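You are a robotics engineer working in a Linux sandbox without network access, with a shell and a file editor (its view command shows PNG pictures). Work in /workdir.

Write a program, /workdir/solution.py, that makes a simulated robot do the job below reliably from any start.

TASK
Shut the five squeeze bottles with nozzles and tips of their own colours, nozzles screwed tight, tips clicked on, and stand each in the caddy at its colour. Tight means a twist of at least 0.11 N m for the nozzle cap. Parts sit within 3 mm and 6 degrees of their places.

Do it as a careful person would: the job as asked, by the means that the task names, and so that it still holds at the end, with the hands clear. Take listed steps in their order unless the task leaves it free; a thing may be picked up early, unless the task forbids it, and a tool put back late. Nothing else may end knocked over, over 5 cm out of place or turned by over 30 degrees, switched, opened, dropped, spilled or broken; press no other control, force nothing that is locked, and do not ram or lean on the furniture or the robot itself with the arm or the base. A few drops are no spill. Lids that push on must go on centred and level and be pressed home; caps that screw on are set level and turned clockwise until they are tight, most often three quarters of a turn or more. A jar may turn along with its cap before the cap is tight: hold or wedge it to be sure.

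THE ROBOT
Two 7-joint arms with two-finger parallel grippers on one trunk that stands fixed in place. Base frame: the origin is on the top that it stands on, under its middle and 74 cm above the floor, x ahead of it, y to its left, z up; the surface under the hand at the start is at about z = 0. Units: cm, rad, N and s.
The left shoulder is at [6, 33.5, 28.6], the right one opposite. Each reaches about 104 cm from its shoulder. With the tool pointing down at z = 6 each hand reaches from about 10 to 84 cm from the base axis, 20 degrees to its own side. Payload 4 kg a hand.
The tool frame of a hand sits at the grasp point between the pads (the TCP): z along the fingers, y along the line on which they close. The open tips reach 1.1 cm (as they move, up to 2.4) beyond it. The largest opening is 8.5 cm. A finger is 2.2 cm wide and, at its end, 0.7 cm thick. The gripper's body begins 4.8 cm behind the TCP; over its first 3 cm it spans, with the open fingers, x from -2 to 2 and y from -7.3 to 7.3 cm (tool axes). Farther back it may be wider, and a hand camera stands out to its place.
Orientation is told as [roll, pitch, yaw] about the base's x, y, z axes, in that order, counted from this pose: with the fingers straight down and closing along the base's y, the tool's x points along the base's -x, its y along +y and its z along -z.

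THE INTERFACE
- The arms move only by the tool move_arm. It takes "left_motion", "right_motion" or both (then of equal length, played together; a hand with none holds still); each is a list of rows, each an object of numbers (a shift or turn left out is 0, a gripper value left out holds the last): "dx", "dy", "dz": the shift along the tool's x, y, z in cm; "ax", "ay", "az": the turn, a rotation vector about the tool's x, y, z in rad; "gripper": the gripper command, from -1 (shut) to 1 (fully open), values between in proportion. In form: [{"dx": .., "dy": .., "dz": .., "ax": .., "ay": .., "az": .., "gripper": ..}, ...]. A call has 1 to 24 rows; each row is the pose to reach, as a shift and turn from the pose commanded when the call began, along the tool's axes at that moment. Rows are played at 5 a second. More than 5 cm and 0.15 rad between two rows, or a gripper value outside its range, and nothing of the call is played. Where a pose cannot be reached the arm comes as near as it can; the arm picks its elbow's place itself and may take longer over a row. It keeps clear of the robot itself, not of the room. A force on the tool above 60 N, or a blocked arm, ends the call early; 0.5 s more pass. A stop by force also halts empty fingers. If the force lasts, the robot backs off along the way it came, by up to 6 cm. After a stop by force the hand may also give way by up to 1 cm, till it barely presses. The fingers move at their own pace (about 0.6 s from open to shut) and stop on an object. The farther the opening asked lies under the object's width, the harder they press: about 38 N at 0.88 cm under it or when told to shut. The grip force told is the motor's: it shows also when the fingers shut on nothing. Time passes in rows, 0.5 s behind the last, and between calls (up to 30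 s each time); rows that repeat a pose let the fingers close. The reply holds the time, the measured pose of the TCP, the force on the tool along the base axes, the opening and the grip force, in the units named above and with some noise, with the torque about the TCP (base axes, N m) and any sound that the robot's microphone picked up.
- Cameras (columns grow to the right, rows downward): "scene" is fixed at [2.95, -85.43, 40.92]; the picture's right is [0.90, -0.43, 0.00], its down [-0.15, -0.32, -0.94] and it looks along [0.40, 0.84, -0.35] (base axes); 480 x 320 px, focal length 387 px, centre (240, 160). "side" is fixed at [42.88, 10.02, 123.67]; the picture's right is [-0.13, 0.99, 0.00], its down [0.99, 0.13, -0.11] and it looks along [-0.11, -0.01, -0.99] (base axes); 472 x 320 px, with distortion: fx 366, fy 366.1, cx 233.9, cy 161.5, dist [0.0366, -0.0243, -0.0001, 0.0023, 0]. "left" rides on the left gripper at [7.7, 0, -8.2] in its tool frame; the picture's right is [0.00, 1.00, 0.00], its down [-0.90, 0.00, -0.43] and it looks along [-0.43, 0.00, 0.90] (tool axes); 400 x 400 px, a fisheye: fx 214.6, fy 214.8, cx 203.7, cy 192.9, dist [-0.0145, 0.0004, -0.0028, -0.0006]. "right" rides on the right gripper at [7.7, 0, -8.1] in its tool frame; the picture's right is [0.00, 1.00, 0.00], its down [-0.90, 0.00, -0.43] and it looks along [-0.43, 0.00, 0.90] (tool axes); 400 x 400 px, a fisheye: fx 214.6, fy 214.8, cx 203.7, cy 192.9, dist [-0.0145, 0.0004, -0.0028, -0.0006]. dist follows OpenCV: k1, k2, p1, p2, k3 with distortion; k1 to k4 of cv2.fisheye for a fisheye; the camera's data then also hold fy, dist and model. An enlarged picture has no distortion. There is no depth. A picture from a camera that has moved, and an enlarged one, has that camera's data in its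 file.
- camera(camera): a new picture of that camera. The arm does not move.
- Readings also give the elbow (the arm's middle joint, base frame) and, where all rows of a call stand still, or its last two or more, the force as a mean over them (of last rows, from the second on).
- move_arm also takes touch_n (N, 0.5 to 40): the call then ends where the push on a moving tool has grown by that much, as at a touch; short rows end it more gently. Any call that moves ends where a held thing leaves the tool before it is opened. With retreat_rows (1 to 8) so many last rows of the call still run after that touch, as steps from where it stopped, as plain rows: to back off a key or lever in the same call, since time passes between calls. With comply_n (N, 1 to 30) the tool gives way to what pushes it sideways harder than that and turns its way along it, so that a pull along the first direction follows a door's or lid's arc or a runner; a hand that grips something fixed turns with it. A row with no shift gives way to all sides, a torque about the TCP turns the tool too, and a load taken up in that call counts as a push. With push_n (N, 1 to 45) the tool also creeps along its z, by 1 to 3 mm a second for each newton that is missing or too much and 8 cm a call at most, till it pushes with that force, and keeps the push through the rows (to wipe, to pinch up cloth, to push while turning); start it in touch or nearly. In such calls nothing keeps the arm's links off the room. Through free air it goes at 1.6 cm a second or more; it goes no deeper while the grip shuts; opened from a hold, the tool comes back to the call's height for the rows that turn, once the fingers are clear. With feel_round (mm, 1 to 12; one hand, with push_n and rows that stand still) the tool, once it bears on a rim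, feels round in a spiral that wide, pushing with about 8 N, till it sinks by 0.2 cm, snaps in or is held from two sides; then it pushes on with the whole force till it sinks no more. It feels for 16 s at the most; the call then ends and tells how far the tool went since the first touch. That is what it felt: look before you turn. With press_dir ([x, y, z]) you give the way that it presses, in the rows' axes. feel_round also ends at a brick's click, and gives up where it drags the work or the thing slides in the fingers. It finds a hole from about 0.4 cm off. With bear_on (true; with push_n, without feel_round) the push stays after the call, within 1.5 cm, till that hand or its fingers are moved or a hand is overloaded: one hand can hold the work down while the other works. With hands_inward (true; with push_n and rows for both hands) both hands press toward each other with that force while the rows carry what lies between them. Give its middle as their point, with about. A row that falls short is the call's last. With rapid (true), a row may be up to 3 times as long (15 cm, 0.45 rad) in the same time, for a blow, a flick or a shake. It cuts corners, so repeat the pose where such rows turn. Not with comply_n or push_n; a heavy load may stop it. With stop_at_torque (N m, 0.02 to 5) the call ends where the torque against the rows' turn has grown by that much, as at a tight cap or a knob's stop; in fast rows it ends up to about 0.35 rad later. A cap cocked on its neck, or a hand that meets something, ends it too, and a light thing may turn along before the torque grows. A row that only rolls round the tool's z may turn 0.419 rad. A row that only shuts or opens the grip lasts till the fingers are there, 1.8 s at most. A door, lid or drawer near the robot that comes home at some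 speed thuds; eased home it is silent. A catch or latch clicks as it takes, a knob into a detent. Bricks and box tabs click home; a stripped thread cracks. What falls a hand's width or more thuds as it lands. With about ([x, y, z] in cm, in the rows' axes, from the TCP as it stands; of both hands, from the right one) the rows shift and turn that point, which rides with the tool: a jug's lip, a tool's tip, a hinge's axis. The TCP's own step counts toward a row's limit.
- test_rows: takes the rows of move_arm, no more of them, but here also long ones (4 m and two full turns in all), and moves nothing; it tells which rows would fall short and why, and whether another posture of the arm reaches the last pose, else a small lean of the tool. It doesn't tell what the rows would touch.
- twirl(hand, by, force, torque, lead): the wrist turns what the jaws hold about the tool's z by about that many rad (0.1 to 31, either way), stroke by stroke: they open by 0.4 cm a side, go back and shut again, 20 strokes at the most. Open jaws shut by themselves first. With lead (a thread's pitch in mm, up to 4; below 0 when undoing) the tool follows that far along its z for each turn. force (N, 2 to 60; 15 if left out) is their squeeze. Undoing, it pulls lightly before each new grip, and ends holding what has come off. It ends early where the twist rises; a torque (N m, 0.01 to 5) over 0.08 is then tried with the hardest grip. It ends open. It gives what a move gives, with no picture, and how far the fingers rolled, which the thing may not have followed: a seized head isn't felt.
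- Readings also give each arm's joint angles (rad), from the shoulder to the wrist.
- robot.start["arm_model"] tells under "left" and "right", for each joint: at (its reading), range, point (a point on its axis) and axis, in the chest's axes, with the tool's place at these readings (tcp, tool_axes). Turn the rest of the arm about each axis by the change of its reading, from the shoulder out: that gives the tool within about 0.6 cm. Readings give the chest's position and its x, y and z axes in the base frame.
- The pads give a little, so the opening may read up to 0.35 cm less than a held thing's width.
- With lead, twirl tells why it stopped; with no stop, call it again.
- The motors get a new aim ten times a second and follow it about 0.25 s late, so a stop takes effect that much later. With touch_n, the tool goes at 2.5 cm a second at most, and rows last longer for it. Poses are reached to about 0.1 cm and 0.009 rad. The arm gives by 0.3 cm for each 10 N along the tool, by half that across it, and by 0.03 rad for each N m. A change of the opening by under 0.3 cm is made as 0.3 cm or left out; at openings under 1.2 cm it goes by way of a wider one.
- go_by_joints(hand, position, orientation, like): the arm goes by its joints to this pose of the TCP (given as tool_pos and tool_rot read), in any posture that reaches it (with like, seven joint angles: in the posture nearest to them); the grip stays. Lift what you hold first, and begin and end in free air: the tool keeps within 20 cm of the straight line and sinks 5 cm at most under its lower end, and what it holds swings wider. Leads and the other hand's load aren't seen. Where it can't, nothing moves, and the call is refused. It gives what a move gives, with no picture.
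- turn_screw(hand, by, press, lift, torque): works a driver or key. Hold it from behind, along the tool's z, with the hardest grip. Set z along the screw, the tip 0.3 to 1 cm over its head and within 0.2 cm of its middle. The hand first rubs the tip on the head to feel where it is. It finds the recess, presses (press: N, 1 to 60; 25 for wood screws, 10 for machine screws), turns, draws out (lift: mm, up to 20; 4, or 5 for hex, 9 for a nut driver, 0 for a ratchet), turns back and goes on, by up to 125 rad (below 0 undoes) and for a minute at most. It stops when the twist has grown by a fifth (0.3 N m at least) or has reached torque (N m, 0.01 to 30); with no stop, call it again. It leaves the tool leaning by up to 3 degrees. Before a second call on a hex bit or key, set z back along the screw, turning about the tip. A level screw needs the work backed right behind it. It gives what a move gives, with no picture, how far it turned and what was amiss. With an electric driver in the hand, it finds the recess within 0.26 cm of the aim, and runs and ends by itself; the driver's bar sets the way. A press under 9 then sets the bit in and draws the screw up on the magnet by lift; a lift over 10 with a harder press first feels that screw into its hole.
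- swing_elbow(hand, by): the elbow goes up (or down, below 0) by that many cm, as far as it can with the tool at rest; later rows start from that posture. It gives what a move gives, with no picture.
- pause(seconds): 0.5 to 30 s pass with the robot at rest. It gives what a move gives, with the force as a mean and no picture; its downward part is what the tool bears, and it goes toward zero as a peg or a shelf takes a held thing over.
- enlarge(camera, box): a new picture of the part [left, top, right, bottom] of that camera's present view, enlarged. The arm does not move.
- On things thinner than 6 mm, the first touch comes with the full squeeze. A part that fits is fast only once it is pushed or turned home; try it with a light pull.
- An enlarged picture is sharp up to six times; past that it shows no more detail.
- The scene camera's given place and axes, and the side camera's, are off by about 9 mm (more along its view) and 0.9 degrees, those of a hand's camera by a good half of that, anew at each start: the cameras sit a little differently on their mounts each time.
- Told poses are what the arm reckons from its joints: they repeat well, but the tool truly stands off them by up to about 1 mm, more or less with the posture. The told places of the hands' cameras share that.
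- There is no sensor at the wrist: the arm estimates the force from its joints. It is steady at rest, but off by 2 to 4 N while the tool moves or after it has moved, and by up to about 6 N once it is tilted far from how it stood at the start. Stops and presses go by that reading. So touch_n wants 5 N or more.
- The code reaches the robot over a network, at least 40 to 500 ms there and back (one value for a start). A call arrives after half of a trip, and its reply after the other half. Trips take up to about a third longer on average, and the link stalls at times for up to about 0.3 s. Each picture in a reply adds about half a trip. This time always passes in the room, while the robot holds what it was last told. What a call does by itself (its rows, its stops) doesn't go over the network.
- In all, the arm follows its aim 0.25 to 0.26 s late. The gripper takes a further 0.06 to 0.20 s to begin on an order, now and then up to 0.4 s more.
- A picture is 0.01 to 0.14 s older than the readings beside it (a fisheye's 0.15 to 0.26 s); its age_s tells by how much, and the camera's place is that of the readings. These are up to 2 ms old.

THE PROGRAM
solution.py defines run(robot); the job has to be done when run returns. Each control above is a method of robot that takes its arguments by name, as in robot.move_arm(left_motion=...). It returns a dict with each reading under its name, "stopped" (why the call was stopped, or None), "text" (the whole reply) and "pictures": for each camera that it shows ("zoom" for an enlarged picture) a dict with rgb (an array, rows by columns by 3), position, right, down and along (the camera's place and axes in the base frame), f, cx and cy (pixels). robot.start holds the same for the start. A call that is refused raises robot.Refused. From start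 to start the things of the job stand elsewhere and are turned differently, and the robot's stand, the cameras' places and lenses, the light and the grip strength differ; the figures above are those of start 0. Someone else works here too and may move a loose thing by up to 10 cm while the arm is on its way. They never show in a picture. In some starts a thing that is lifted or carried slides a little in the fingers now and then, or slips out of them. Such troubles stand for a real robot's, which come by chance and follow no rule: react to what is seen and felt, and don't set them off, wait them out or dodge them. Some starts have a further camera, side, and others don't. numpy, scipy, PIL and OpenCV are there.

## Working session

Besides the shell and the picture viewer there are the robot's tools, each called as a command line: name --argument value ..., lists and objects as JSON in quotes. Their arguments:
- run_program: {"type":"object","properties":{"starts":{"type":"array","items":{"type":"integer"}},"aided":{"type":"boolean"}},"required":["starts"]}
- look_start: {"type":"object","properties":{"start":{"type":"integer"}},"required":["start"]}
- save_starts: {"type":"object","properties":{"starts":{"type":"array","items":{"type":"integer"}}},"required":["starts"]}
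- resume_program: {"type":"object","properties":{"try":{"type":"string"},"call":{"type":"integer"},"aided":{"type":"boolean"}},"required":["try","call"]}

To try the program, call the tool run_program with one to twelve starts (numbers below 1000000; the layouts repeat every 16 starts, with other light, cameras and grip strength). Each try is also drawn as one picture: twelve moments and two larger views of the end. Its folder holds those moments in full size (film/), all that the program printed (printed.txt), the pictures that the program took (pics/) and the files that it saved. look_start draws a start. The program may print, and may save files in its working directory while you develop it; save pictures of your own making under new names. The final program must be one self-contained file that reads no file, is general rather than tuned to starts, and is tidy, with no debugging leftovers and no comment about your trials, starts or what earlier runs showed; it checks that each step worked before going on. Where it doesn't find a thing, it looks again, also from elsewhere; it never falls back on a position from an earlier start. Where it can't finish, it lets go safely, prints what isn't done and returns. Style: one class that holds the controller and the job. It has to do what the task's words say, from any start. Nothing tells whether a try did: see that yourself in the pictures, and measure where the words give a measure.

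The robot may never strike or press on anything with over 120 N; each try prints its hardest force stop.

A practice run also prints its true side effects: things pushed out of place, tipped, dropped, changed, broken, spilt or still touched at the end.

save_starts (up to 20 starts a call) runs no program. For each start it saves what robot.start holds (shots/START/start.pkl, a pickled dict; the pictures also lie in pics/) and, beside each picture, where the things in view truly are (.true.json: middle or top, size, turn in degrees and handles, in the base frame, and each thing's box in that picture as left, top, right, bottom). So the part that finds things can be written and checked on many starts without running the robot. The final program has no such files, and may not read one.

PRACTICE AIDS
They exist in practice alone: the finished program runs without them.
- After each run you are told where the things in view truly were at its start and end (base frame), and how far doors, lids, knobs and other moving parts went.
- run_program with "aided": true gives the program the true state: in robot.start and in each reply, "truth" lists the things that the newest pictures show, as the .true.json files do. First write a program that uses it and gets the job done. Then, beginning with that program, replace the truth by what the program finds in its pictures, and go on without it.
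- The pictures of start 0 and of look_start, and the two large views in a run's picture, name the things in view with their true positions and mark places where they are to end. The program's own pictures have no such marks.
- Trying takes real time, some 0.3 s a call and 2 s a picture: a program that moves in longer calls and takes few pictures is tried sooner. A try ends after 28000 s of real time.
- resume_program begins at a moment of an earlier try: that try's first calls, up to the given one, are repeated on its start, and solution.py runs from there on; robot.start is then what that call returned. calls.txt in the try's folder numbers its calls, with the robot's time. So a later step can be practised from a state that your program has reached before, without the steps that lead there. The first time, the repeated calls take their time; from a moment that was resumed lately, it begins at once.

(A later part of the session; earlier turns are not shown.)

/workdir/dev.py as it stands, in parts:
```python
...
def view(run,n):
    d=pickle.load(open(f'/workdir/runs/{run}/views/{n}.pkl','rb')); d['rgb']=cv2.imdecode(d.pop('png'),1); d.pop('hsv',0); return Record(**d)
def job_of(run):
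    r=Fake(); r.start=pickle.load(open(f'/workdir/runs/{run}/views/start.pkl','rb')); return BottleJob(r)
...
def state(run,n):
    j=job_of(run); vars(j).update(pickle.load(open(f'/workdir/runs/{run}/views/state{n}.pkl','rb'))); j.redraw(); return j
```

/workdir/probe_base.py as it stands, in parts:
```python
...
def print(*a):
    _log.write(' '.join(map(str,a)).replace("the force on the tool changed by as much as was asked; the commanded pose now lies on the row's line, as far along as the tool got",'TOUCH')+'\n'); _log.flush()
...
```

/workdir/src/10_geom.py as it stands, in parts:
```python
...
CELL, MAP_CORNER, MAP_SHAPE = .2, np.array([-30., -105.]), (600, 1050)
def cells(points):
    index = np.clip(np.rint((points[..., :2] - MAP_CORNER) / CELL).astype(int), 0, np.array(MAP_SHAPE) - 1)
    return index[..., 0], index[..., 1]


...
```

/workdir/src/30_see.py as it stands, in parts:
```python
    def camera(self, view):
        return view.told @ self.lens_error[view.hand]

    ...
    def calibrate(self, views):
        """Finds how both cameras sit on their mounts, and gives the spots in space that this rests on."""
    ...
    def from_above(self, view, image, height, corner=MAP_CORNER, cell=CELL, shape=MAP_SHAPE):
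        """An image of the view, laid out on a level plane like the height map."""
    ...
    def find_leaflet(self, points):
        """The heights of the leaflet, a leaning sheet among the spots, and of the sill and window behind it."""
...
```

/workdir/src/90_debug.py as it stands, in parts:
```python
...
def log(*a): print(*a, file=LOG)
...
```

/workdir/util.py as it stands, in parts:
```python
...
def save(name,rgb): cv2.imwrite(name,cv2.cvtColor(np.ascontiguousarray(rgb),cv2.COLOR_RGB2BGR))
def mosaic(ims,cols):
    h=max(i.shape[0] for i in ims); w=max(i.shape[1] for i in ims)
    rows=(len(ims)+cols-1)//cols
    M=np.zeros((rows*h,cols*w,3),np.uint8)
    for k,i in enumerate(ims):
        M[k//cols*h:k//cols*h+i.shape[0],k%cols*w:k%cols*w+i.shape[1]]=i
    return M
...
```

View /workdir/runs/029_start9/film.png

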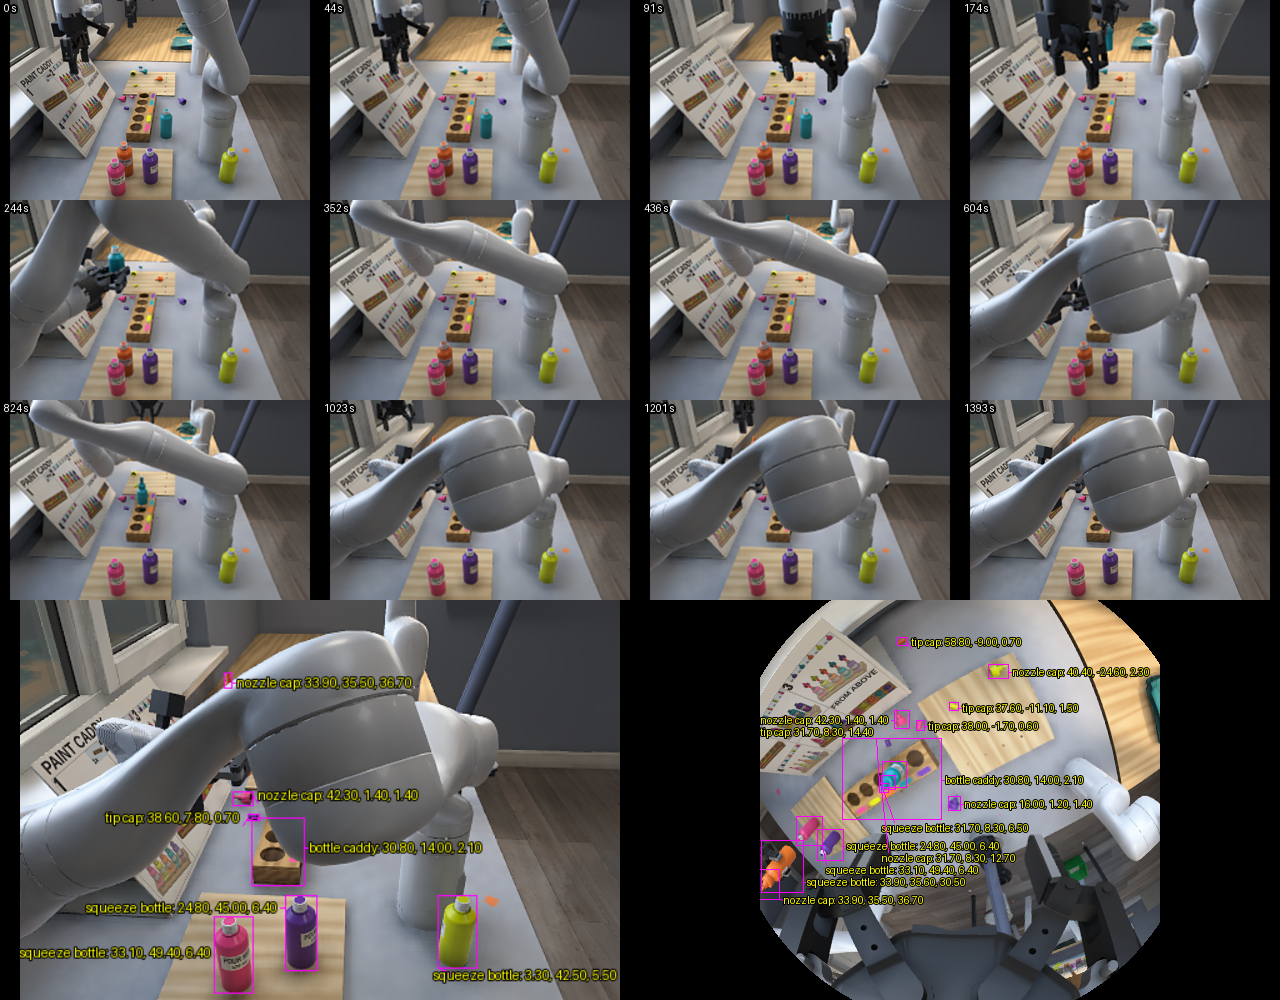

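```bash
cd /workdir; cat src/30_see.py
```

```text
    def camera(self, view):
        return view.told @ self.lens_error[view.hand]

    def rays(self, view, pixels):
        camera = self.camera(view)
        rays = unit(np.c_[(pixels - view.centre + .5) / view.f, np.ones(len(pixels))]) @ camera[:3, :3].T
        return np.broadcast_to(camera[:3, 3], rays.shape), rays

    def project(self, view, points):
        camera = self.camera(view)
        seen = (points - camera[:3, 3]) @ camera[:3, :3]
        return view.centre - .5 + view.f * seen[..., :2] / np.maximum(seen[..., 2:], 1e-3)

    def match_features(self, views):
        """Pairs of views with the pixels at which both show the same spots of the table top."""
        sift = cv2.SIFT_create(1500, contrastThreshold=.015, enable_precise_upscale=True)
        found = [sift.detectAndCompute(cv2.cvtColor(view.rgb, cv2.COLOR_RGB2GRAY), None) for view in views]
        pairs = []
        for (a, (spots_a, marks_a)), (b, (spots_b, marks_b)) in itertools.combinations(zip(views, found), 2):
            if min(len(spots_a), len(spots_b)) < 10:
                continue
            best = [m for m, n in cv2.BFMatcher().knnMatch(marks_a, marks_b, k=2) if m.distance < .75 * n.distance]
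            at_a = np.array([spots_a[m.queryIdx].pt for m in best]).reshape(-1, 2)
            at_b = np.array([spots_b[m.trainIdx].pt for m in best]).reshape(-1, 2)
            points, miss = meet(*self.rays(a, at_a), *self.rays(b, at_b))
            good = (np.abs(miss) < 2.5) & (np.abs(points - [33, 0, 12]) < [45, 90, 16]).all(1)
            if good.sum() >= 5:
                pairs.append((a, at_a[good], b, at_b[good]))
        return pairs

    def sight_pads(self, views):
        """Finds the edges of the open pads in the mean of one hand's views.

        Gives that view, in the tool's frame, the pixels, and a point and the direction of the edge for each.
        """
        hand, end = views[0].hand, finger_reach(FULL_OPENING)
        view = Record(hand=hand, rgb=np.mean([v.rgb for v in views], 0).astype(np.float32), f=views[0].f,
                      centre=views[0].centre, told=self.lens_mount[hand])
        edges = [((x, y, end), (1, 0, 0), (0, -.3 * y, 1)) for x in np.linspace(-.7, .6, 8) for y in (-4.25, 4.25)]
        edges += [((-1.1, y, end - z), (0, 0, 1), (-1, -.3 * y, 0)) for z in np.linspace(.5, 3.3, 12) for y in (-4.25, 4.25)]
        points, directions, outward = np.array(edges).transpose(1, 0, 2)
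        outward = unit(outward)
        for span, width in ((1.8, .15), (.3, .06)):
            trials = points + np.array(list(itertools.product(np.linspace(-span, span, 25), repeat=3)))[:, None]
            contrast = np.log(self.brightness(view, trials + width * outward) / self.brightness(view, trials - width * outward))
            points = trials[np.argmax(np.nan_to_num(contrast).mean(1))]
        across = points[:, None] + np.linspace(-.25, .25, 101)[:, None] * outward[:, None]
        profile = self.brightness(view, across)
        found = across[np.arange(len(points)), 6 + np.argmax(profile[:, 12:] - profile[:, :-12], 1)]
        return view, self.project(view, found), np.array(edges)[:, 0], directions

    def calibrate(self, views):
        """Finds how both cameras sit on their mounts, and gives the spots in space that this rests on."""
        pairs = self.match_features(views)
        pads = [self.sight_pads([view for view in views if view.hand == hand]) for hand in HANDS]
        weights = np.concatenate([np.full(len(pair[1]), min(1., np.sqrt(40 / len(pair[1])))) for pair in pairs])

        def spots():
            return [np.concatenate(part) for part in zip(*[
                meet(*self.rays(a, at_a), *self.rays(b, at_b)) for a, at_a, b, at_b in pairs])]

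        def residuals(errors, scale):
            self.lens_error = {hand: pose_of(error[:3], turn(error[3:])) for hand, error in zip(HANDS, errors.reshape(2, 6))}
            edges = np.concatenate([meet(*self.rays(view, pixels), *edge)[1] for view, pixels, *edge in pads]) / .004
            return np.r_[weights * softened(spots()[1] / scale), edges / (1 + edges ** 2) ** .25, errors / spread]

        errors, spread = np.zeros(12), np.tile(np.repeat([.5, .009], 3), 2)
        for scale in (.6, .2, .08):
            errors = least_squares(residuals, errors, args=(scale,), x_scale=spread, ftol=1e-5).x
        points, miss = spots()
        return points[np.abs(miss) < .15]

    # ------------------------------------------------------------------ outlines

    def blobs(self, view, colour):
        """The patches of one paint colour: their line of sight, solid angle and border pixels."""
        cache = vars(view).setdefault('blobs', {})
        if colour not in cache:
            cache[colour] = []
            for contour in cv2.findContours(paint_mask(view, colour), cv2.RETR_EXTERNAL, cv2.CHAIN_APPROX_NONE)[0]:
                moments = cv2.moments(contour)
                if moments['m00'] >= 20:
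                    pixel = np.array([moments['m10'], moments['m01']]) / moments['m00']
                    border = contour[:, 0].astype(float)
                    inside = ((border > 1) & (border < len(view.rgb) - 2)).all(1)
                    slant = 1 + np.sum((pixel - view.centre) ** 2) / view.f ** 2
                    cache[colour].append(Record(view=view, pixel=pixel, border=border[inside],
                                                angle=(moments['m00'] + len(border) / 2) / view.f ** 2 / slant ** 1.5))
        return cache[colour]

    def outline(self, views, colour, point, reach):
        """Rays along the borders of that colour's patches near the point, as rows of origin, direction, pixel size and side."""
        found = [np.zeros((0, 8))]
        for view in views:
            blobs = [blob for blob in self.blobs(view, colour) if passing(point, *self.rays(view, blob.pixel[None])) < .6 * reach]
            pixels = np.concatenate([np.zeros((0, 2))] + [blob.border for blob in blobs])
            pixels = pixels[passing(point, *self.rays(view, pixels)) < reach]
            if len(pixels) >= 12:
                found.append(self.sight_lines(view, pixels[::1 + len(pixels) // 60], point))
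        return np.concatenate(found)

    def sight_lines(self, view, pixels, point):
        size = np.linalg.norm(point - self.camera(view)[:3, 3]) / view.f
        return np.c_[(*self.rays(view, pixels), np.full((len(pixels), 2), [size, view.hand == 'left']))]

    def silhouette(self, view, things):
        """Points on the things' common outline that no hand hides, and the way outward at each."""
        eye, points, outward = self.camera(view)[:3, 3], [], []
        for thing in things:
            for piece in painted_pieces(thing):
                rings = carried(pose_of(thing.base, frame_about(thing.axis)), np.concatenate([r * CIRCLE + h * UP for h, r in piece]))
                hull = cv2.convexHull(np.float32(self.project(view, rings)), returnPoints=False)[:, 0]
                hull = rings[np.r_[hull, hull[0]]]
                length = np.r_[0, np.cumsum(np.linalg.norm(np.cross(np.diff(hull, axis=0), unit(hull[1:] - eye)), axis=1))]
                steps = np.arange(0, length[-1], .05 + .05 * RADIUS[thing.kind])
                points.append(np.transpose([np.interp(steps, length, coordinate) for coordinate in hull.T]))
                outward.append(unit(np.cross(np.roll(points[-1], -1, 0) - np.roll(points[-1], 1, 0), points[-1] - eye)))
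        points, outward = np.concatenate(points), np.concatenate(outward)
        free = (np.abs(self.project(view, points) / len(view.rgb) - .5) < .48).all(1)
        for thing in things:
            pieces = painted_pieces(thing) + [NECK] * (thing.kind == 'bottle')
            free &= ray_distance(eye, unit(points + .1 * outward - eye), thing.base, thing.axis, pieces) > .05
        far = np.arange(.3, np.linalg.norm(eye - points, axis=1).min() - 3, .25)[:, None]
        for aside in (-.1, np.interp(far, [1, 3], [-.1, .25])):
            sight = points[:, None] + aside * outward[:, None] + far * unit(eye - points)[:, None]
            for tool, opening in view.hands:
                free &= ~in_hand(carried(np.linalg.inv(tool), sight), opening).any(1)
        return points[free], outward[free]

    def edges(self, view, things, width):
        """Rays along the paint's edges within that width of where the things' outline should be, and the number looked for."""
        points, outward = self.silhouette(view, things)
        pixel = np.linalg.norm(middle(things[0]) - self.camera(view)[:3, 3]) / view.f
        offsets = pixel / 2 * np.arange(-int(2 * width / pixel) - 8, int(2 * width / pixel) + 9)
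        pixels = self.project(view, points[:, None] + offsets[:, None] * outward[:, None])
        image = cv2.GaussianBlur(view.rgb.astype(np.float32), (0, 0), 1)
        profile = np.stack([map_coordinates(plane, np.moveaxis(pixels, -1, 0)[::-1], order=1, mode='nearest') for plane in cv2.split(image)], -1)
        hue = np.radians(np.mean(COLOURS[things[0].colour][0][:2]))
        chroma = profile @ np.cos(hue - np.arange(3) * 2 * np.pi / 3)
        paint = chroma / (profile.max(-1) + 15)
        score = ((chroma[:, 5:-11] - chroma[:, 11:-5]) / (profile[:, 5:-11].max(-1) + 60)
                 * np.clip((paint[:, :-16] - paint[:, 16:]) / .2, 0, 1) * np.clip(paint[:, :-16] / .12, 0, 1))
        best = np.argmax(score * np.exp(-(offsets[8:-8] / width) ** 2 / 2), 1)
        found = np.flatnonzero((score[np.arange(len(best)), best] > .03) & (best > 0) & (best < score.shape[1] - 1))
        return self.sight_lines(view, pixels[found, 8 + best[found]], middle(things[0])), len(points)

    @staticmethod
    def misfit(things, lines, swells=np.zeros((1, 2)), shift=0.):
        """How far each ray lies off the things' common outline, in units of what is to be expected."""
        origins, rays, pixel, left = lines[:, :3] + lines[:, 7:] * shift, lines[:, 3:6], lines[:, 6], lines[:, 7].astype(int)
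        distances = [ray_distance(origins, rays, t.base, t.axis, painted_pieces(t)) for t in things]
        return np.min(distances - swells[:, left], 0) / (.03 + .8 * pixel)

    def fit(self, things, lines, leeways, scales, camera_leeway=0.):
        """Shifts and tilts the things into an outline; gives them and how many of its rays they explain.

        Each thing's leeway tells how far it is expected to lie off: across its axis, along it, and in tilt.
        camera_leeway tells how far the cameras disagree.  Blur swells or shrinks an outline, which is fitted too.
        """
        frames = [frame_about(thing.axis) for thing in things]
        spread = np.r_[np.repeat([[*leeway, .04] for leeway in leeways], (2, 1, 2, 2), 1).ravel(), [camera_leeway] * 3 * bool(camera_leeway)]
        weight = min(1., np.sqrt(40 / (1 + len(lines))))

        def placed(x):
            changes = x[:7 * len(things)].reshape(-1, 7)
            out = [moved(pointed(thing, unit(frame @ [*change[3:5], 1])), pose_of(frame @ change[:3]))
                   for thing, frame, change in zip(things, frames, changes)]
            return out, (changes[:, 5:], x[-3:] if camera_leeway else 0.)

        def residuals(x, scale):
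            trial, flaws = placed(x)
            return np.r_[weight * softened(self.misfit(trial, lines, *flaws) / scale), x / spread / scale]

        x = np.zeros(len(spread))
        for scale in scales:
            x = least_squares(residuals, x, args=(scale,), diff_step=1e-4, x_scale=np.minimum(spread, .3), ftol=1e-3, max_nfev=25).x
        fitted, flaws = placed(x)
        return fitted, np.sum(np.exp(-self.misfit(fitted, lines, *flaws) ** 2 / 2))

    def track(self, things, views, leeways, camera_leeway=0.):
        """Fits things whose places are known to close views; gives them and the share of their outline that shows.

        They are taken to lie far beyond their leeway only where that explains the views clearly better.
        """
        def attempt(slack, widths):
            fitted = things
            for width in widths:
                lines, counts = zip(*[self.edges(view, fitted, width) for view in views])
                fitted, explained = self.fit(things, np.concatenate(lines), slack * np.array(leeways), (3., .5 + 2 * width), camera_leeway)
            return fitted, explained / (sum(counts) + 5)

        near, far = attempt(1, (.55, .35, .25)), attempt(5, (1.2, .8, .45, .25))
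        return far if far[1] > near[1] + .1 else near

    def locate(self, like, point, views):
        """The ways in which a thing near the point may lie or stand, each with the share of the outline it explains."""
        bottle = like.kind == 'bottle'
        outline = self.outline(views, like.colour, point, {'bottle': 11., 'nozzle': 3.6, 'tip': 1.9}[like.kind])
        if not len(outline):
            return []
        here = moved(like, pose_of(point - middle(like)))
        starts = [moved(pointed(here, axis), pose_of(along * axis)) for axis in CIRCLE[::6] for along in (-1.5, 0, 1.5)[1 - bottle:2 + bottle]]
        starts.sort(key=lambda start: np.log1p((self.misfit([start], outline) / 4) ** 2).mean())
        rough = [self.fit([start], outline, [(1., 1., .3)], (8., 3.)) for start in starts[:4 if bottle else 2]]
        ways = look_alikes(max(rough, key=lambda result: result[1])[0][0]) + [pointed(here, UP)] + [pointed(here, -UP)] * (not bottle)
        if bottle:
            ways[-1].base[2] = min(ways[-1].base[2], BOARD_HEIGHT)
        results = [self.fit([way], outline, [(2., 2., .03 if stands(way) else .15)], (3., 1.)) for way in ways]
        return [(self.right_way_round(thing, views), explained / len(outline)) for (thing,), explained in results]

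    def right_way_round(self, thing, views):
        """Tells a tip's ends apart by the seam near the closed one and the hole in the open one."""
        if thing.kind != 'tip':
            return thing
        heights, angles = np.arange(.33, 1.58, .025), np.linspace(-.9, .9, 9)
        ring = CIRCLE @ frame_about(thing.axis).T
        evidence = []
        for view in views:
            eye = unit(self.camera(view)[:3, 3] - middle(thing))
            facing = eye @ thing.axis
            front = unit(eye - facing * thing.axis)
            arc = RADIUS['tip'] * (np.outer(np.cos(angles), front) + np.outer(np.sin(angles), np.cross(thing.axis, front)))
            shade = np.log(self.brightness(view, thing.base + heights[:, None, None] * thing.axis + arc)).mean(1)
            groove = np.minimum(shade[:-10], shade[10:]) - shade[5:-5]
            seam, mirrored = (groove[np.abs(heights[5:-5] - h) < .17].max() for h in (TIP_SEAM, LENGTH['tip'] - TIP_SEAM))
            end = thing.base + (facing > 0) * LENGTH['tip'] * thing.axis
            hole = np.log(self.brightness(view, end + .45 * ring) / self.brightness(view, end + .1 * ring)).mean()
            evidence.append(seam - mirrored - np.sign(facing) * max(0, abs(facing) - .5) * (min(hole, .6) - .15))
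        return thing if np.nansum(evidence) >= 0 else pointed(thing, -thing.axis)

    def spots(self, views, colour):
        """Places where patches of one colour from several views meet: (point, area, views), largest first."""
        blobs = [blob for view in views for blob in self.blobs(view, colour)]
        if len(blobs) < 2:
            return []
        origins, rays = (np.concatenate(part) for part in zip(*[self.rays(b.view, b.pixel[None]) for b in blobs]))
        angles = np.array([blob.angle for blob in blobs])
        number = np.array([[view is blob.view for view in views].index(True) for blob in blobs])
        a, b = np.triu_indices(len(blobs), 1)
        points, miss = meet(origins[a], rays[a], origins[b], rays[b])
        keep = ((np.linalg.norm(origins[a] - origins[b], axis=1) > 6) & (np.abs(miss) < 2.5)
                & (np.abs(points - [33, 0, 6]) < [42, 85, 7]).all(1))
        points, a, b = points[keep], a[keep], b[keep]
        areas = angles * np.sum((points[:, None] - origins) ** 2, -1)
        area = np.sqrt(areas[np.arange(len(a)), a] * areas[np.arange(len(a)), b])[:, None]
        off = passing(points[:, None], origins, rays) / (.2 + .035 * area)
        weights = np.exp(-off ** 2 - np.log(areas / area) ** 2) * (area > .7) * (area < 70)
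        found = []
        while len(points) and weights.sum(1).max() > 1.:
            best = np.argmax(weights.sum(1))
            members = weights[best] > .1
            if len(set(number[members])) > 1:
                across = weights[best, :, None, None] * (np.eye(3) - rays[:, :, None] * rays[:, None])
                point = np.linalg.solve(across.sum(0) + 1e-6 * np.eye(3), np.einsum('nij,nj->i', across, origins))
                found.append((point, np.median(areas[best, members]), [views[n] for n in set(number[members])]))
            weights[:, members] = 0
        return sorted(found, key=lambda spot: -spot[1])

    # ------------------------------------------------------------------ the table top

    def from_above(self, view, image, height, corner=MAP_CORNER, cell=CELL, shape=MAP_SHAPE):
        """An image of the view, laid out on a level plane like the height map."""
        camera = self.camera(view)
        plane = np.column_stack([[0, cell, 0], [cell, 0, 0], [*corner, height] - camera[:3, 3]])
        lens = np.array([[view.f, 0, view.centre[0] - .5], [0, view.f, view.centre[1] - .5], [0, 0, 1]])
        warp = lens @ camera[:3, :3].T @ plane
        ahead = np.add.outer(warp[2, 1] * np.arange(shape[0]), warp[2, 0] * np.arange(shape[1])) + warp[2, 2] > 1
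        return cv2.warpPerspective(image, warp, shape[::-1], flags=cv2.INTER_LINEAR | cv2.WARP_INVERSE_MAP) * ahead

    def brightness(self, view, points):
        """The picture's brightness at these points; not a number where it does not show them."""
        grey = cv2.cvtColor(view.rgb, cv2.COLOR_RGB2GRAY).astype(np.float32) + 4
        return map_coordinates(grey, np.moveaxis(self.project(view, points), -1, 0)[::-1], order=1, cval=np.nan)

    def find_leaflet(self, points):
        """The heights of the leaflet, a leaning sheet among the spots, and of the sill and window behind it."""
        width, depth, height = LEAFLET_SIZE
        points = points[points[:, 2] > 1.5]
        trios = points[np.random.default_rng(0).integers(len(points), size=(3000, 3))]
        normals = np.cross(trios[:, 1] - trios[:, 0], trios[:, 2] - trios[:, 0])
        normals *= np.sign(normals[:, 2:]) / (np.linalg.norm(normals, axis=1, keepdims=True) + 1e-9)
        near = np.abs(points @ normals.T - np.sum(normals * trios[:, 0], 1)) < .3
        on_sheet = points[near[:, np.argmax(near.sum(0) * (np.abs(normals[:, 2] - .5) < .2))]]
        if len(on_sheet) < 25:
            raise Setback('the leaflet was not found')
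        centre = np.median(on_sheet, 0)
        on_sheet = on_sheet[cKDTree(on_sheet).query(on_sheet, 4)[0][:, -1] < 4]
        normal = np.linalg.svd(on_sheet - on_sheet.mean(0), full_matrices=False)[2][2]
        normal *= np.sign(normal[2])
        back = -unit(normal[:2])
        side = np.array([-back[1], back[0]])
        slope = np.hypot(*normal[:2]) / normal[2]
        front = on_sheet.mean(0)[:2] @ back - on_sheet[:, 2].mean() / slope
        low, high = np.sort(on_sheet[:, :2] @ side)[[1, -2]]
        margin = max(1., width - 1.2 - (high - low))
        behind, along = map_points() @ back - front, map_points() @ side
        sheet = (behind > -.3) & (behind < depth) & (along > low - margin) & (along < high + margin)
        heights = np.where(sheet, np.clip(behind * slope + .8, 0, height), 0)
        sill = map_points()[..., 0] - (centre[0] - centre[2] / slope + depth + 1.5)
        return np.maximum(heights, np.where(sill > 11, 150, np.where(sill > 0, 18, 0)))

    def find_caddy(self, views):
        """The caddy's pose from its row of labels, and the place in that row of each colour."""
        labels = [(colour, point) for colour in COLOURS for point, area, _ in self.spots(views, colour)
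                  if abs(point[2] - CADDY_SIZE[2]) < .45 and 3 < area < 8]
        points = np.array([point[:2] for _, point in labels])
        rows = []
            along = unit(b - a)
            for first in range(-2, 2):
                slots = np.rint((points - a) @ along / HOLE_PITCH) + first
                members = (np.linalg.norm(a + np.outer(slots - first, along * HOLE_PITCH) - points, axis=1) < .45) & (np.abs(slots) <= 2)
                order = {labels[k][0]: slots[k] for k in np.flatnonzero(members)}
                if len(order) >= 2 and order.items() <= self.caddy.slots.items() if self.caddy else len(set(order.values())) >= 3:
                    step, origin = np.polyfit(slots[members], points[members], 1)
                    axes = turn(UP * azimuth_of(step))
                    pose = pose_of([*origin, 0] + axes[:, 1] * (LABEL_TO_HOLE - HOLE_TO_MIDDLE), axes)
                    rims = sum(self.rim_contrast(views, self.hole(pose, slot)) for slot in range(-2, 3))
                    rows.append((rims + .1 * members.sum(), pose, order))
        if not rows:
            raise Setback('the caddy was not found')
        _, pose, slots = max(rows, key=lambda row: row[0])
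        if self.caddy:
            return Record(pose=pose, slots=self.caddy.slots)
        missing = [colour for colour in COLOURS if colour not in slots]

        def seen(colour, slot):
            return sum(self.coverage(view, colour, self.label(pose, slot)) for view in views)

        orders = itertools.permutations([slot for slot in range(-2, 3) if slot not in slots.values()], len(missing))
        slots.update(zip(missing, max(orders, key=lambda order: sum(map(seen, missing, order)))))
        return Record(pose=pose, slots=slots)

    @staticmethod
    def hole(pose, slot):
        return carried(pose, np.array([[slot * HOLE_PITCH, HOLE_TO_MIDDLE, CADDY_SIZE[2]]]))[0]

    def label(self, pose, slot):
        """Points along the middle of a hole's label."""
        return self.hole(pose, slot) - LABEL_TO_HOLE * pose[:3, 1] + np.outer(np.linspace(-1.5, 1.5, 9), pose[:3, 0])

    def rim_contrast(self, views, centres, width=.3, ring=CIRCLE):
        """How well a hole's rim, light outside and dark inside, shows round each centre."""
        steps = [np.log(self.brightness(view, centres[..., None, :] + (HOLE_RADIUS + width) * ring)
                        / self.brightness(view, centres[..., None, :] + (HOLE_RADIUS - width) * ring)) for view in views]
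        return np.nan_to_num(np.clip(steps, -.1, .5)).mean((0, -1))

    def coverage(self, view, colour, points):
        """The share of the points at which the view shows that colour."""
        pixels = np.rint(self.project(view, points)).astype(int)
        inside = ((pixels >= 0) & (pixels < len(view.rgb))).all(1)
        return paint_mask(view, colour)[pixels[inside, 1], pixels[inside, 0]].sum() / len(points)

    def table_maps(self, views):
        """Maps of the table top, without the caddy and the paint: how warm its colour is, and dark dots on it."""
        box = carried(self.caddy.pose, np.array(list(itertools.product((-.51, .51), (-.53, .53), (0, 1)))) * CADDY_SIZE)
        slopes, dark, known = np.zeros((2,) + MAP_SHAPE, np.float32), 0, .5
        for view in views:
            plain = np.ones(view.rgb.shape[:2], np.uint8)
            cv2.fillConvexPoly(plain, cv2.convexHull(np.clip(self.project(view, box), -1e4, 1e4).astype(np.int32)), 0)
            plain &= 1 - cv2.dilate(np.max([paint_mask(view, colour) for colour in COLOURS], 0), np.ones((3, 3), np.uint8))
            red, _, blue = cv2.split(cv2.GaussianBlur(view.rgb, (0, 0), .7) + np.float32(8))
            around = cv2.medianBlur(np.uint8(red - 8), 15) + np.float32(8)
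            plain = self.from_above(view, np.float32(plain & (around > 70)), BOARD_HEIGHT) > .99
            warmth = cv2.GaussianBlur(self.from_above(view, np.log(red / blue), BOARD_HEIGHT), (0, 0), 1)
            slopes += np.gradient(warmth) * cv2.erode(np.uint8(plain), np.ones((5, 5), np.uint8))
            dark += plain * self.from_above(view, np.clip(1 - red / around, 0, .4), BOARD_HEIGHT + .25)
            known += plain
        ring = cv2.circle(np.zeros((11, 11), np.uint8), (5, 5), 4, 1)
        dark = np.float32(dark / known)
        return slopes / known, np.clip(dark - cv2.dilate(dark, ring), 0, .12)

    def find_boards(self, views):
        """The heights of the two wooden boards and of the pegs that stand on them."""
        slopes, dots = self.table_maps(views)
        slopes = [cv2.pyrDown(np.float32(s)) for s in slopes / np.maximum(np.hypot(*slopes), .05)]
        offsets = 2 * CELL * (np.stack(np.indices((95, 95)), -1) - 47)
        angles = np.arange(120) * np.pi / 120
        scores = []
        for angle in angles:
            board = np.clip(.5 + (BOARD_SIZE / 2 - np.abs(offsets @ turn(angle * UP)[:2, :2])).min(-1) / (2 * CELL), 0, 1)
            scores.append(sum(cv2.filter2D(slope, -1, edge) for slope, edge in zip(slopes, np.gradient(board))))
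        scores, heights = np.array(scores) * CELL / BOARD_SIZE.sum(), np.zeros(MAP_SHAPE, np.float32)
        for _ in range(2):
            k, *index = np.unravel_index(np.argmax(scores), scores.shape)
            if scores.max() < .2:
                break
            centre, axes = MAP_CORNER + 2 * CELL * np.array(index), turn(angles[k] * UP)[:2, :2]
            heights[(np.abs((map_points() - centre) @ axes) < BOARD_SIZE / 2).all(-1)] = BOARD_HEIGHT
            for peg in self.find_pegs(centre + ([(1, 1), (1, -1), (-1, -1), (-1, 1)] * BOARD_SIZE / 2) @ axes.T, dots):
                heights[np.linalg.norm(map_points() - peg, axis=-1) < .3] = BOARD_HEIGHT + PEG_HEIGHT
            scores[:, np.linalg.norm(map_points()[::2, ::2] - centre, axis=-1) < BOARD_SIZE.max() + 2] = 0
        return heights

    @staticmethod
    def find_pegs(corners, dots):
        """The row of five pegs along one side of a board, from a map of dark dots; empty if it has none."""
        rows = []
        for a, b in zip(corners, np.roll(corners, 1, 0)):
            along, inward = unit(b - a), unit(corners.mean(0) - (a + b) / 2)
            for shift, depth, skew in itertools.product(np.arange(-1, 1.1, .15), np.arange(3, 6, .15), (-.02, -.01, 0, .01, .02)):
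                rows.append((a + b) / 2 + shift * along + depth * inward + np.outer(np.arange(-2, 3) * PEG_PITCH, along + skew * inward))
        marks = dots[cells(np.array(rows))]
        best = np.argmax(marks.sum(1))
        return rows[best] if np.median(marks[best]) > .025 else []
```

```bash
cd /workdir; ls -d runs/02[3-9]_* | tr '\n' ' '; cat util.py; cat > t34.py <<'E'
from dev import *
runs=sys.argv[1:]
ims=[]
for run in runs:
    for n in (1,2):
        ims.append(cv2.resize(view(run,n).rgb,(420,420),interpolation=cv2.INTER_AREA))
save(mosaic(ims,4),'a') if False else cv2.imwrite('v/a.png',np.vstack([np.hstack(ims[i:i+4]) for i in range(0,len(ims),4)])[...,::-1])
E
python t34.py 029_start9 029_start0 029_start2 029_start6
```

```text
runs/023_start0 runs/023_start1 runs/023_start11 runs/023_start3 runs/023_start4 runs/023_start5 runs/023_start7 runs/023_start9 runs/024_start5 runs/025_start5 runs/026_start1 runs/027_start5 runs/028_start10 runs/028_start12 runs/028_start13 runs/028_start5 runs/028_start7 runs/028_start8 runs/029_start0 runs/029_start11 runs/029_start12 runs/029_start2 runs/029_start3 runs/029_start4 runs/029_start6 runs/029_start9 import numpy as np, cv2, json, pickle
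def load(s): return pickle.load(open(f'/workdir/shots/{s}/start.pkl','rb'))
def truth(s):
    out={}
    import glob
    for f in glob.glob(f'/workdir/shots/{s}/pics/*.true.json'):
        for t in json.load(open(f))['things']:
            out[(t['name'],tuple(t['centre']))]=t
    return sorted(out.values(),key=lambda t:t['name'])
def save(name,rgb): cv2.imwrite(name,cv2.cvtColor(np.ascontiguousarray(rgb),cv2.COLOR_RGB2BGR))
def mosaic(ims,cols):
    h=max(i.shape[0] for i in ims); w=max(i.shape[1] for i in ims)
    rows=(len(ims)+cols-1)//cols
    M=np.zeros((rows*h,cols*w,3),np.uint8)
    for k,i in enumerate(ims):
        M[k//cols*h:k//cols*h+i.shape[0],k%cols*w:k%cols*w+i.shape[1]]=i
    return M
def rd(f): return cv2.cvtColor(cv2.imread(f),cv2.COLOR_BGR2RGB)
def sheet(files,cols,out,scale=1,label=True):
    ims=[]
    for f in files:
        im=rd(f)
        if scale!=1: im=cv2.resize(im,None,fx=scale,fy=scale,interpolation=cv2.INTER_CUBIC if scale>1 else cv2.INTER_AREA)
        if label: cv2.putText(im,f.split('/')[-1][:-4],(3,14),0,0.5,(255,0,0),1)
        ims.append(im)
    save(out,mosaic(ims,cols))
```

View /workdir/v/a.png

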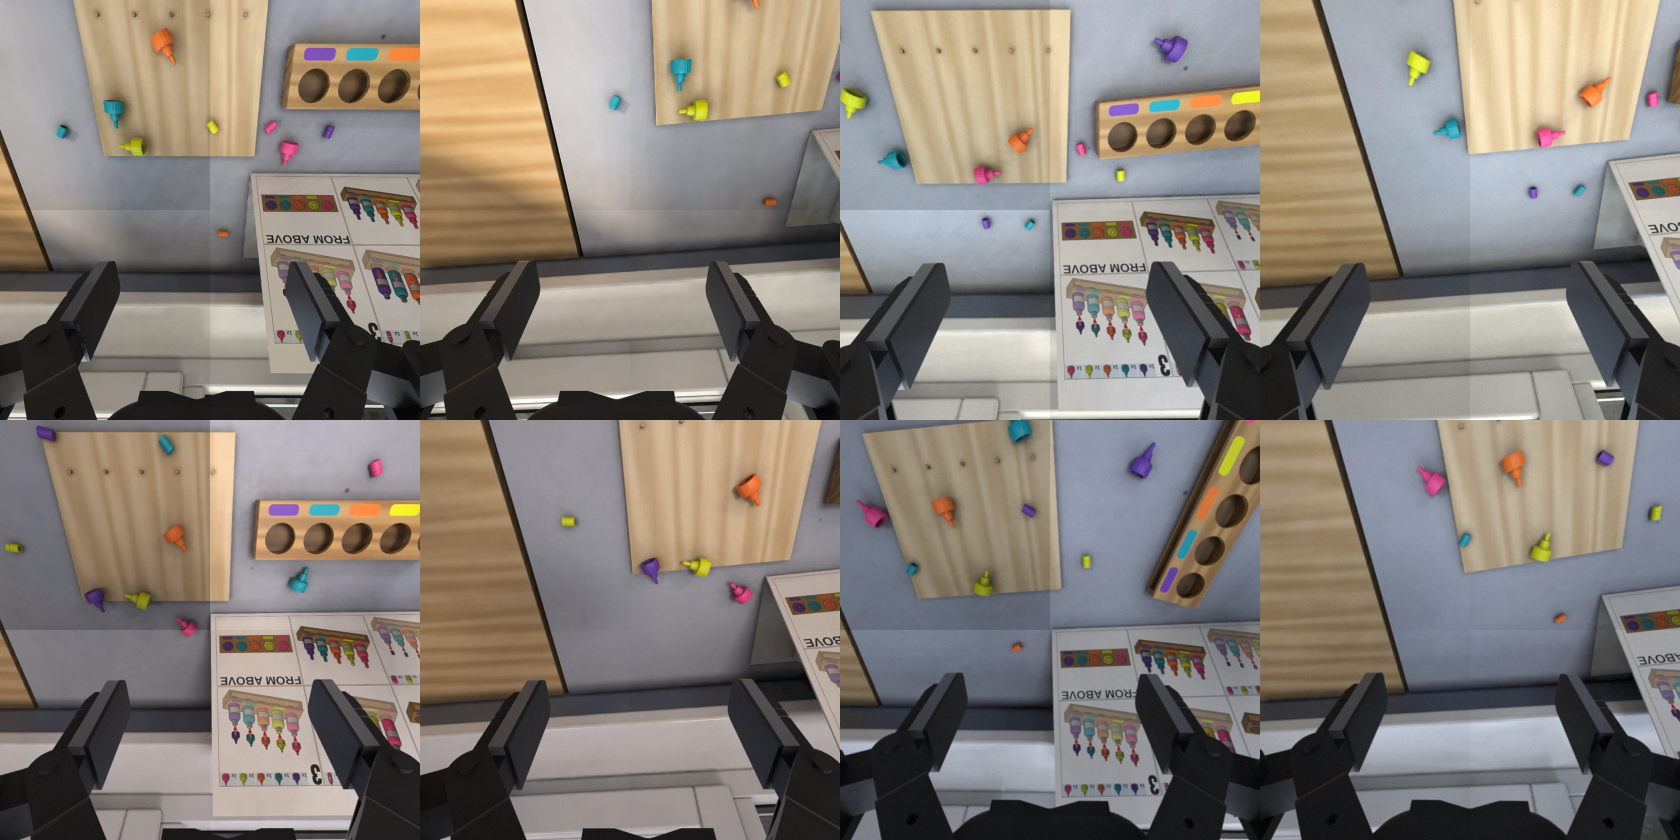

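```bash
cd /workdir; cat > t35.py <<'E'
from dev import *
run='029_start9'
import os
n0=[int(f[5:-4]) for f in os.listdir(f'runs/{run}/views') if f.startswith('state')]
j=state(run,max(n for n in n0 if n<610))
print('model sill x',MAP_CORNER[0]+CELL*np.argmax(j.furniture[:,100]>10),'leaflet front',MAP_CORNER[0]+CELL*np.argmax(j.furniture[:,cells(np.array([0,10.]))[1]]>2.5))
V=[]
for n in [1,2,8,9]+list(range(88,104)):
    v=view(run,n)
    if len(v.rgb)>500: print(n,j.camera(v)[:3,3]); V.append(v)
# sweep: for planes z=h, show the rectified strip x 55..80 at y -40..-10
ims=[]
for h in (0,8,12,16,20):
    row=[]
    for v in (V[0],V[1],V[-3],V[-2],V[-1]):
        im=np.stack([j.from_above(v,v.rgb[...,k].astype('f4'),h,np.array([55.,-35]),.125,(200,200)) for k in range(3)],-1).astype('u1')
        im=np.ascontiguousarray(im)
        for x in range(55,80,5): cv2.line(im,(0,int((x-55)*8)),(12,int((x-55)*8)),(255,0,0),1); cv2.putText(im,str(x),(14,int((x-55)*8)+8),0,.35,(255,0,0),1)
        cv2.putText(im,f'z{h}',(160,12),0,.4,(255,0,0),1)
        row.append(im)
    ims+=row
save('v/a.png',mosaic(ims,5))
E
python t35.py
```

```text
model sill x 66.60000000000001 leaflet front 46.80000000000001
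1 [ 30.65 -11.62  43.2 ]
2 [ 34.1  -33.45  42.75]
8 [31.34 11.78 43.09]
9 [34.68 33.6  42.57]
89 [39.98 -3.   44.68]
90 [49.84 13.53 44.73]
91 [14.06 23.63 44.69]
92 [58.27  4.26 40.2 ]
93 [71.01 -3.43 40.14]
94 [ 70.81 -18.36  40.12]
96 [39.96 -2.8  44.62]
97 [49.75 13.66 44.72]
98 [14.06 23.9  44.73]
99 [58.39  3.91 40.13]
100 [71.08 -3.71 40.15]
101 [ 70.85 -18.49  40.16]
103 [39.84 -2.78 44.66]
```

View /workdir/v/a.png

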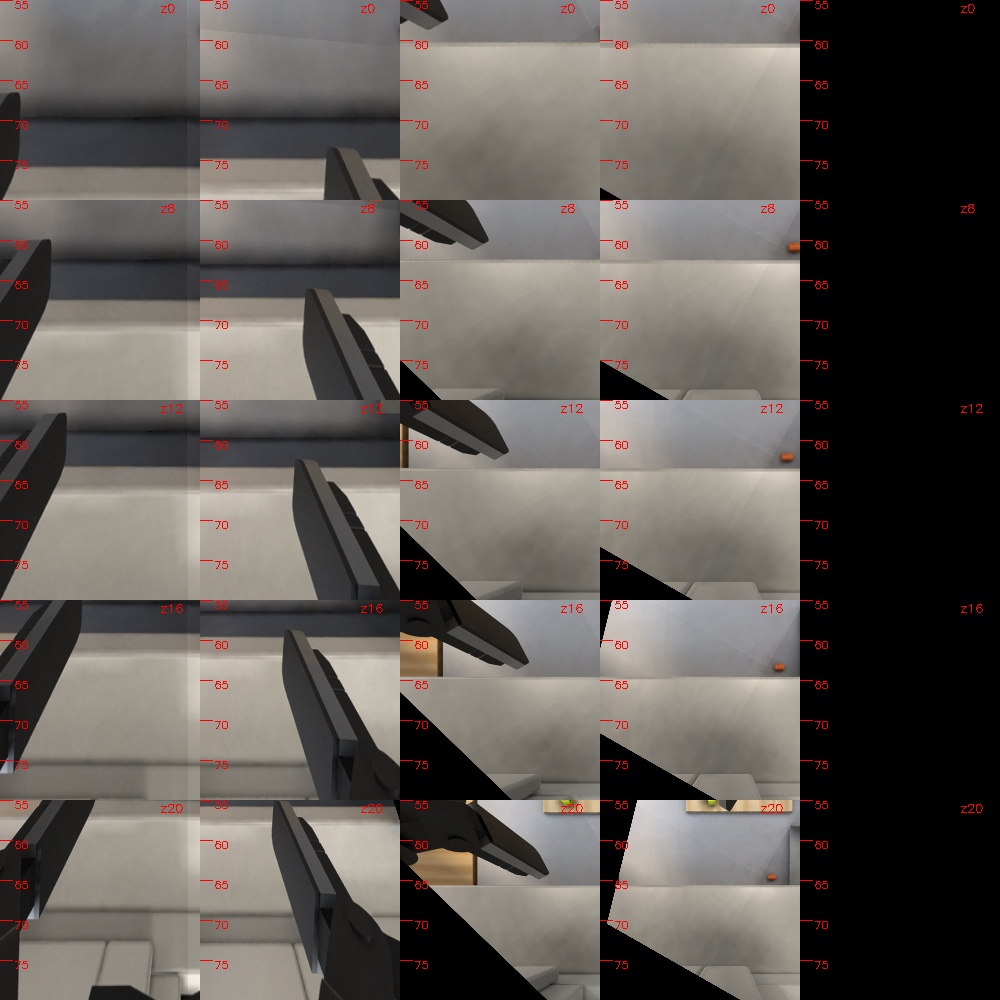

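```bash
cd /workdir; cat > t36.py <<'E'
from dev import *
import os,re
done=set()
for run in sorted(os.listdir('runs'),reverse=True):
    m=re.match(r'0(2\d|19)_start(\d+)$',run)
    if not m or m[2] in done or not os.path.exists(f'runs/{run}/views/14.pkl'): continue
    done.add(m[2])
    j=job_of(run); V=[view(run,n) for n in range(1,15)]
    P=j.calibrate(V); H=j.find_leaflet(P)
    X=MAP_CORNER[0]+CELL*np.arange(MAP_SHAPE[0]); Y=MAP_CORNER[1]+CELL*np.arange(MAP_SHAPE[1])
    sill=X[np.argmax(H[:,20]>10)]
    sheet=(H>0)&(X[:,None]<sill-1); ys=Y[sheet.any(0)]
    f=[X[np.argmax(H[:,cells(np.array([0,y]))[1]]>0)] for y in (ys.min()+4,ys.max()-4)]
    out=[]
    for v in (V[1],V[8]):
        g=cv2.cvtColor(v.rgb,cv2.COLOR_RGB2GRAY).astype('f4')
        im=j.from_above(v,g,0.)
        yc=j.camera(v)[1,3]
        for dy in (-6,6):
            k=cells(np.array([0,yc+dy]))[1]; prof=np.log(im[:,k-10:k+10].mean(1)+5)
            sel=(X>60)&(X<85); d=np.r_[prof[3:]-prof[:-3],0,0,0]
            out.append((round(yc+dy),round(X[sel][np.argmin(d[sel])]+.3,1)))
    print(m[2],'front %.1f'%(sill-20.8),np.round(f,1),'y %.0f %.0f'%(ys.min(),ys.max()),[(a,float(b)) for a,b in out],'wall-front %.1f'%(np.median([b for a,b in out])-sill+20.8),flush=True)
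E
export OMP_NUM_THREADS=1 OPENBLAS_NUM_THREADS=1; python t36.py
```

```text
9 front 45.8 [45.4 45.8] y -5 38 [(-39, 69.5), (-27, 69.5), (28, 66.3), (40, 83.1)] wall-front 23.7
6 front 52.8 [53.2 51.4] y -12 31 [(-40, 74.5), (-28, 74.5), (28, 65.1), (40, 74.5)] wall-front 21.7
4 front 51.0 [50.4 52.6] y -22 21 [(-39, 74.5), (-27, 74.5), (28, 74.5), (40, 74.5)] wall-front 23.5
3 front 48.0 [47.4 48. ] y -2 40 [(-39, 69.5), (-27, 69.5), (28, 69.3), (40, 72.1)] wall-front 21.5
2 front 50.2 [50.2 49.6] y -18 30 [(-40, 74.5), (-28, 74.5), (28, 62.5), (40, 74.3)] wall-front 24.2
12 front 51.0 [51.4 50.2] y -16 27 [(-40, 74.5), (-28, 74.5), (28, 74.5), (40, 74.5)] wall-front 23.5
11 front 52.2 [52.6 51.6] y -13 29 [(-40, 74.5), (-28, 74.5), (28, 71.5), (40, 74.5)] wall-front 22.3
0 front 50.6 [50.6 50. ] y -12 31 [(-40, 74.5), (-28, 74.5), (28, 63.7), (40, 74.5)] wall-front 23.9
8 front 51.6 [50.8 51.6] y -32 11 [(-39, 74.5), (-27, 65.3), (28, 74.5), (40, 74.5)] wall-front 22.9
7 front 51.4 [51.6 50.8] y -20 22 [(-40, 74.5), (-28, 74.5), (27, 74.5), (39, 74.5)] wall-front 23.1
5 front 44.4 [43.4 44.6] y -31 11 [(-40, 69.5), (-28, 63.3), (28, 69.3), (40, 69.3)] wall-front 24.9
13 front 53.2 [53.  52.6] y -7 37 [(-39, 74.7), (-27, 74.7), (27, 77.9), (39, 74.5)] wall-front 21.5
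10 front 52.8 [52.6 52.6] y -7 38 [(-40, 74.7), (-28, 74.7), (28, 78.1), (40, 74.3)] wall-front 21.9
1 front 52.2 [50.6 52.6] y -14 31 [(-40, 74.5), (-28, 74.3), (28, 66.9), (40, 74.5)] wall-front 22.2
```

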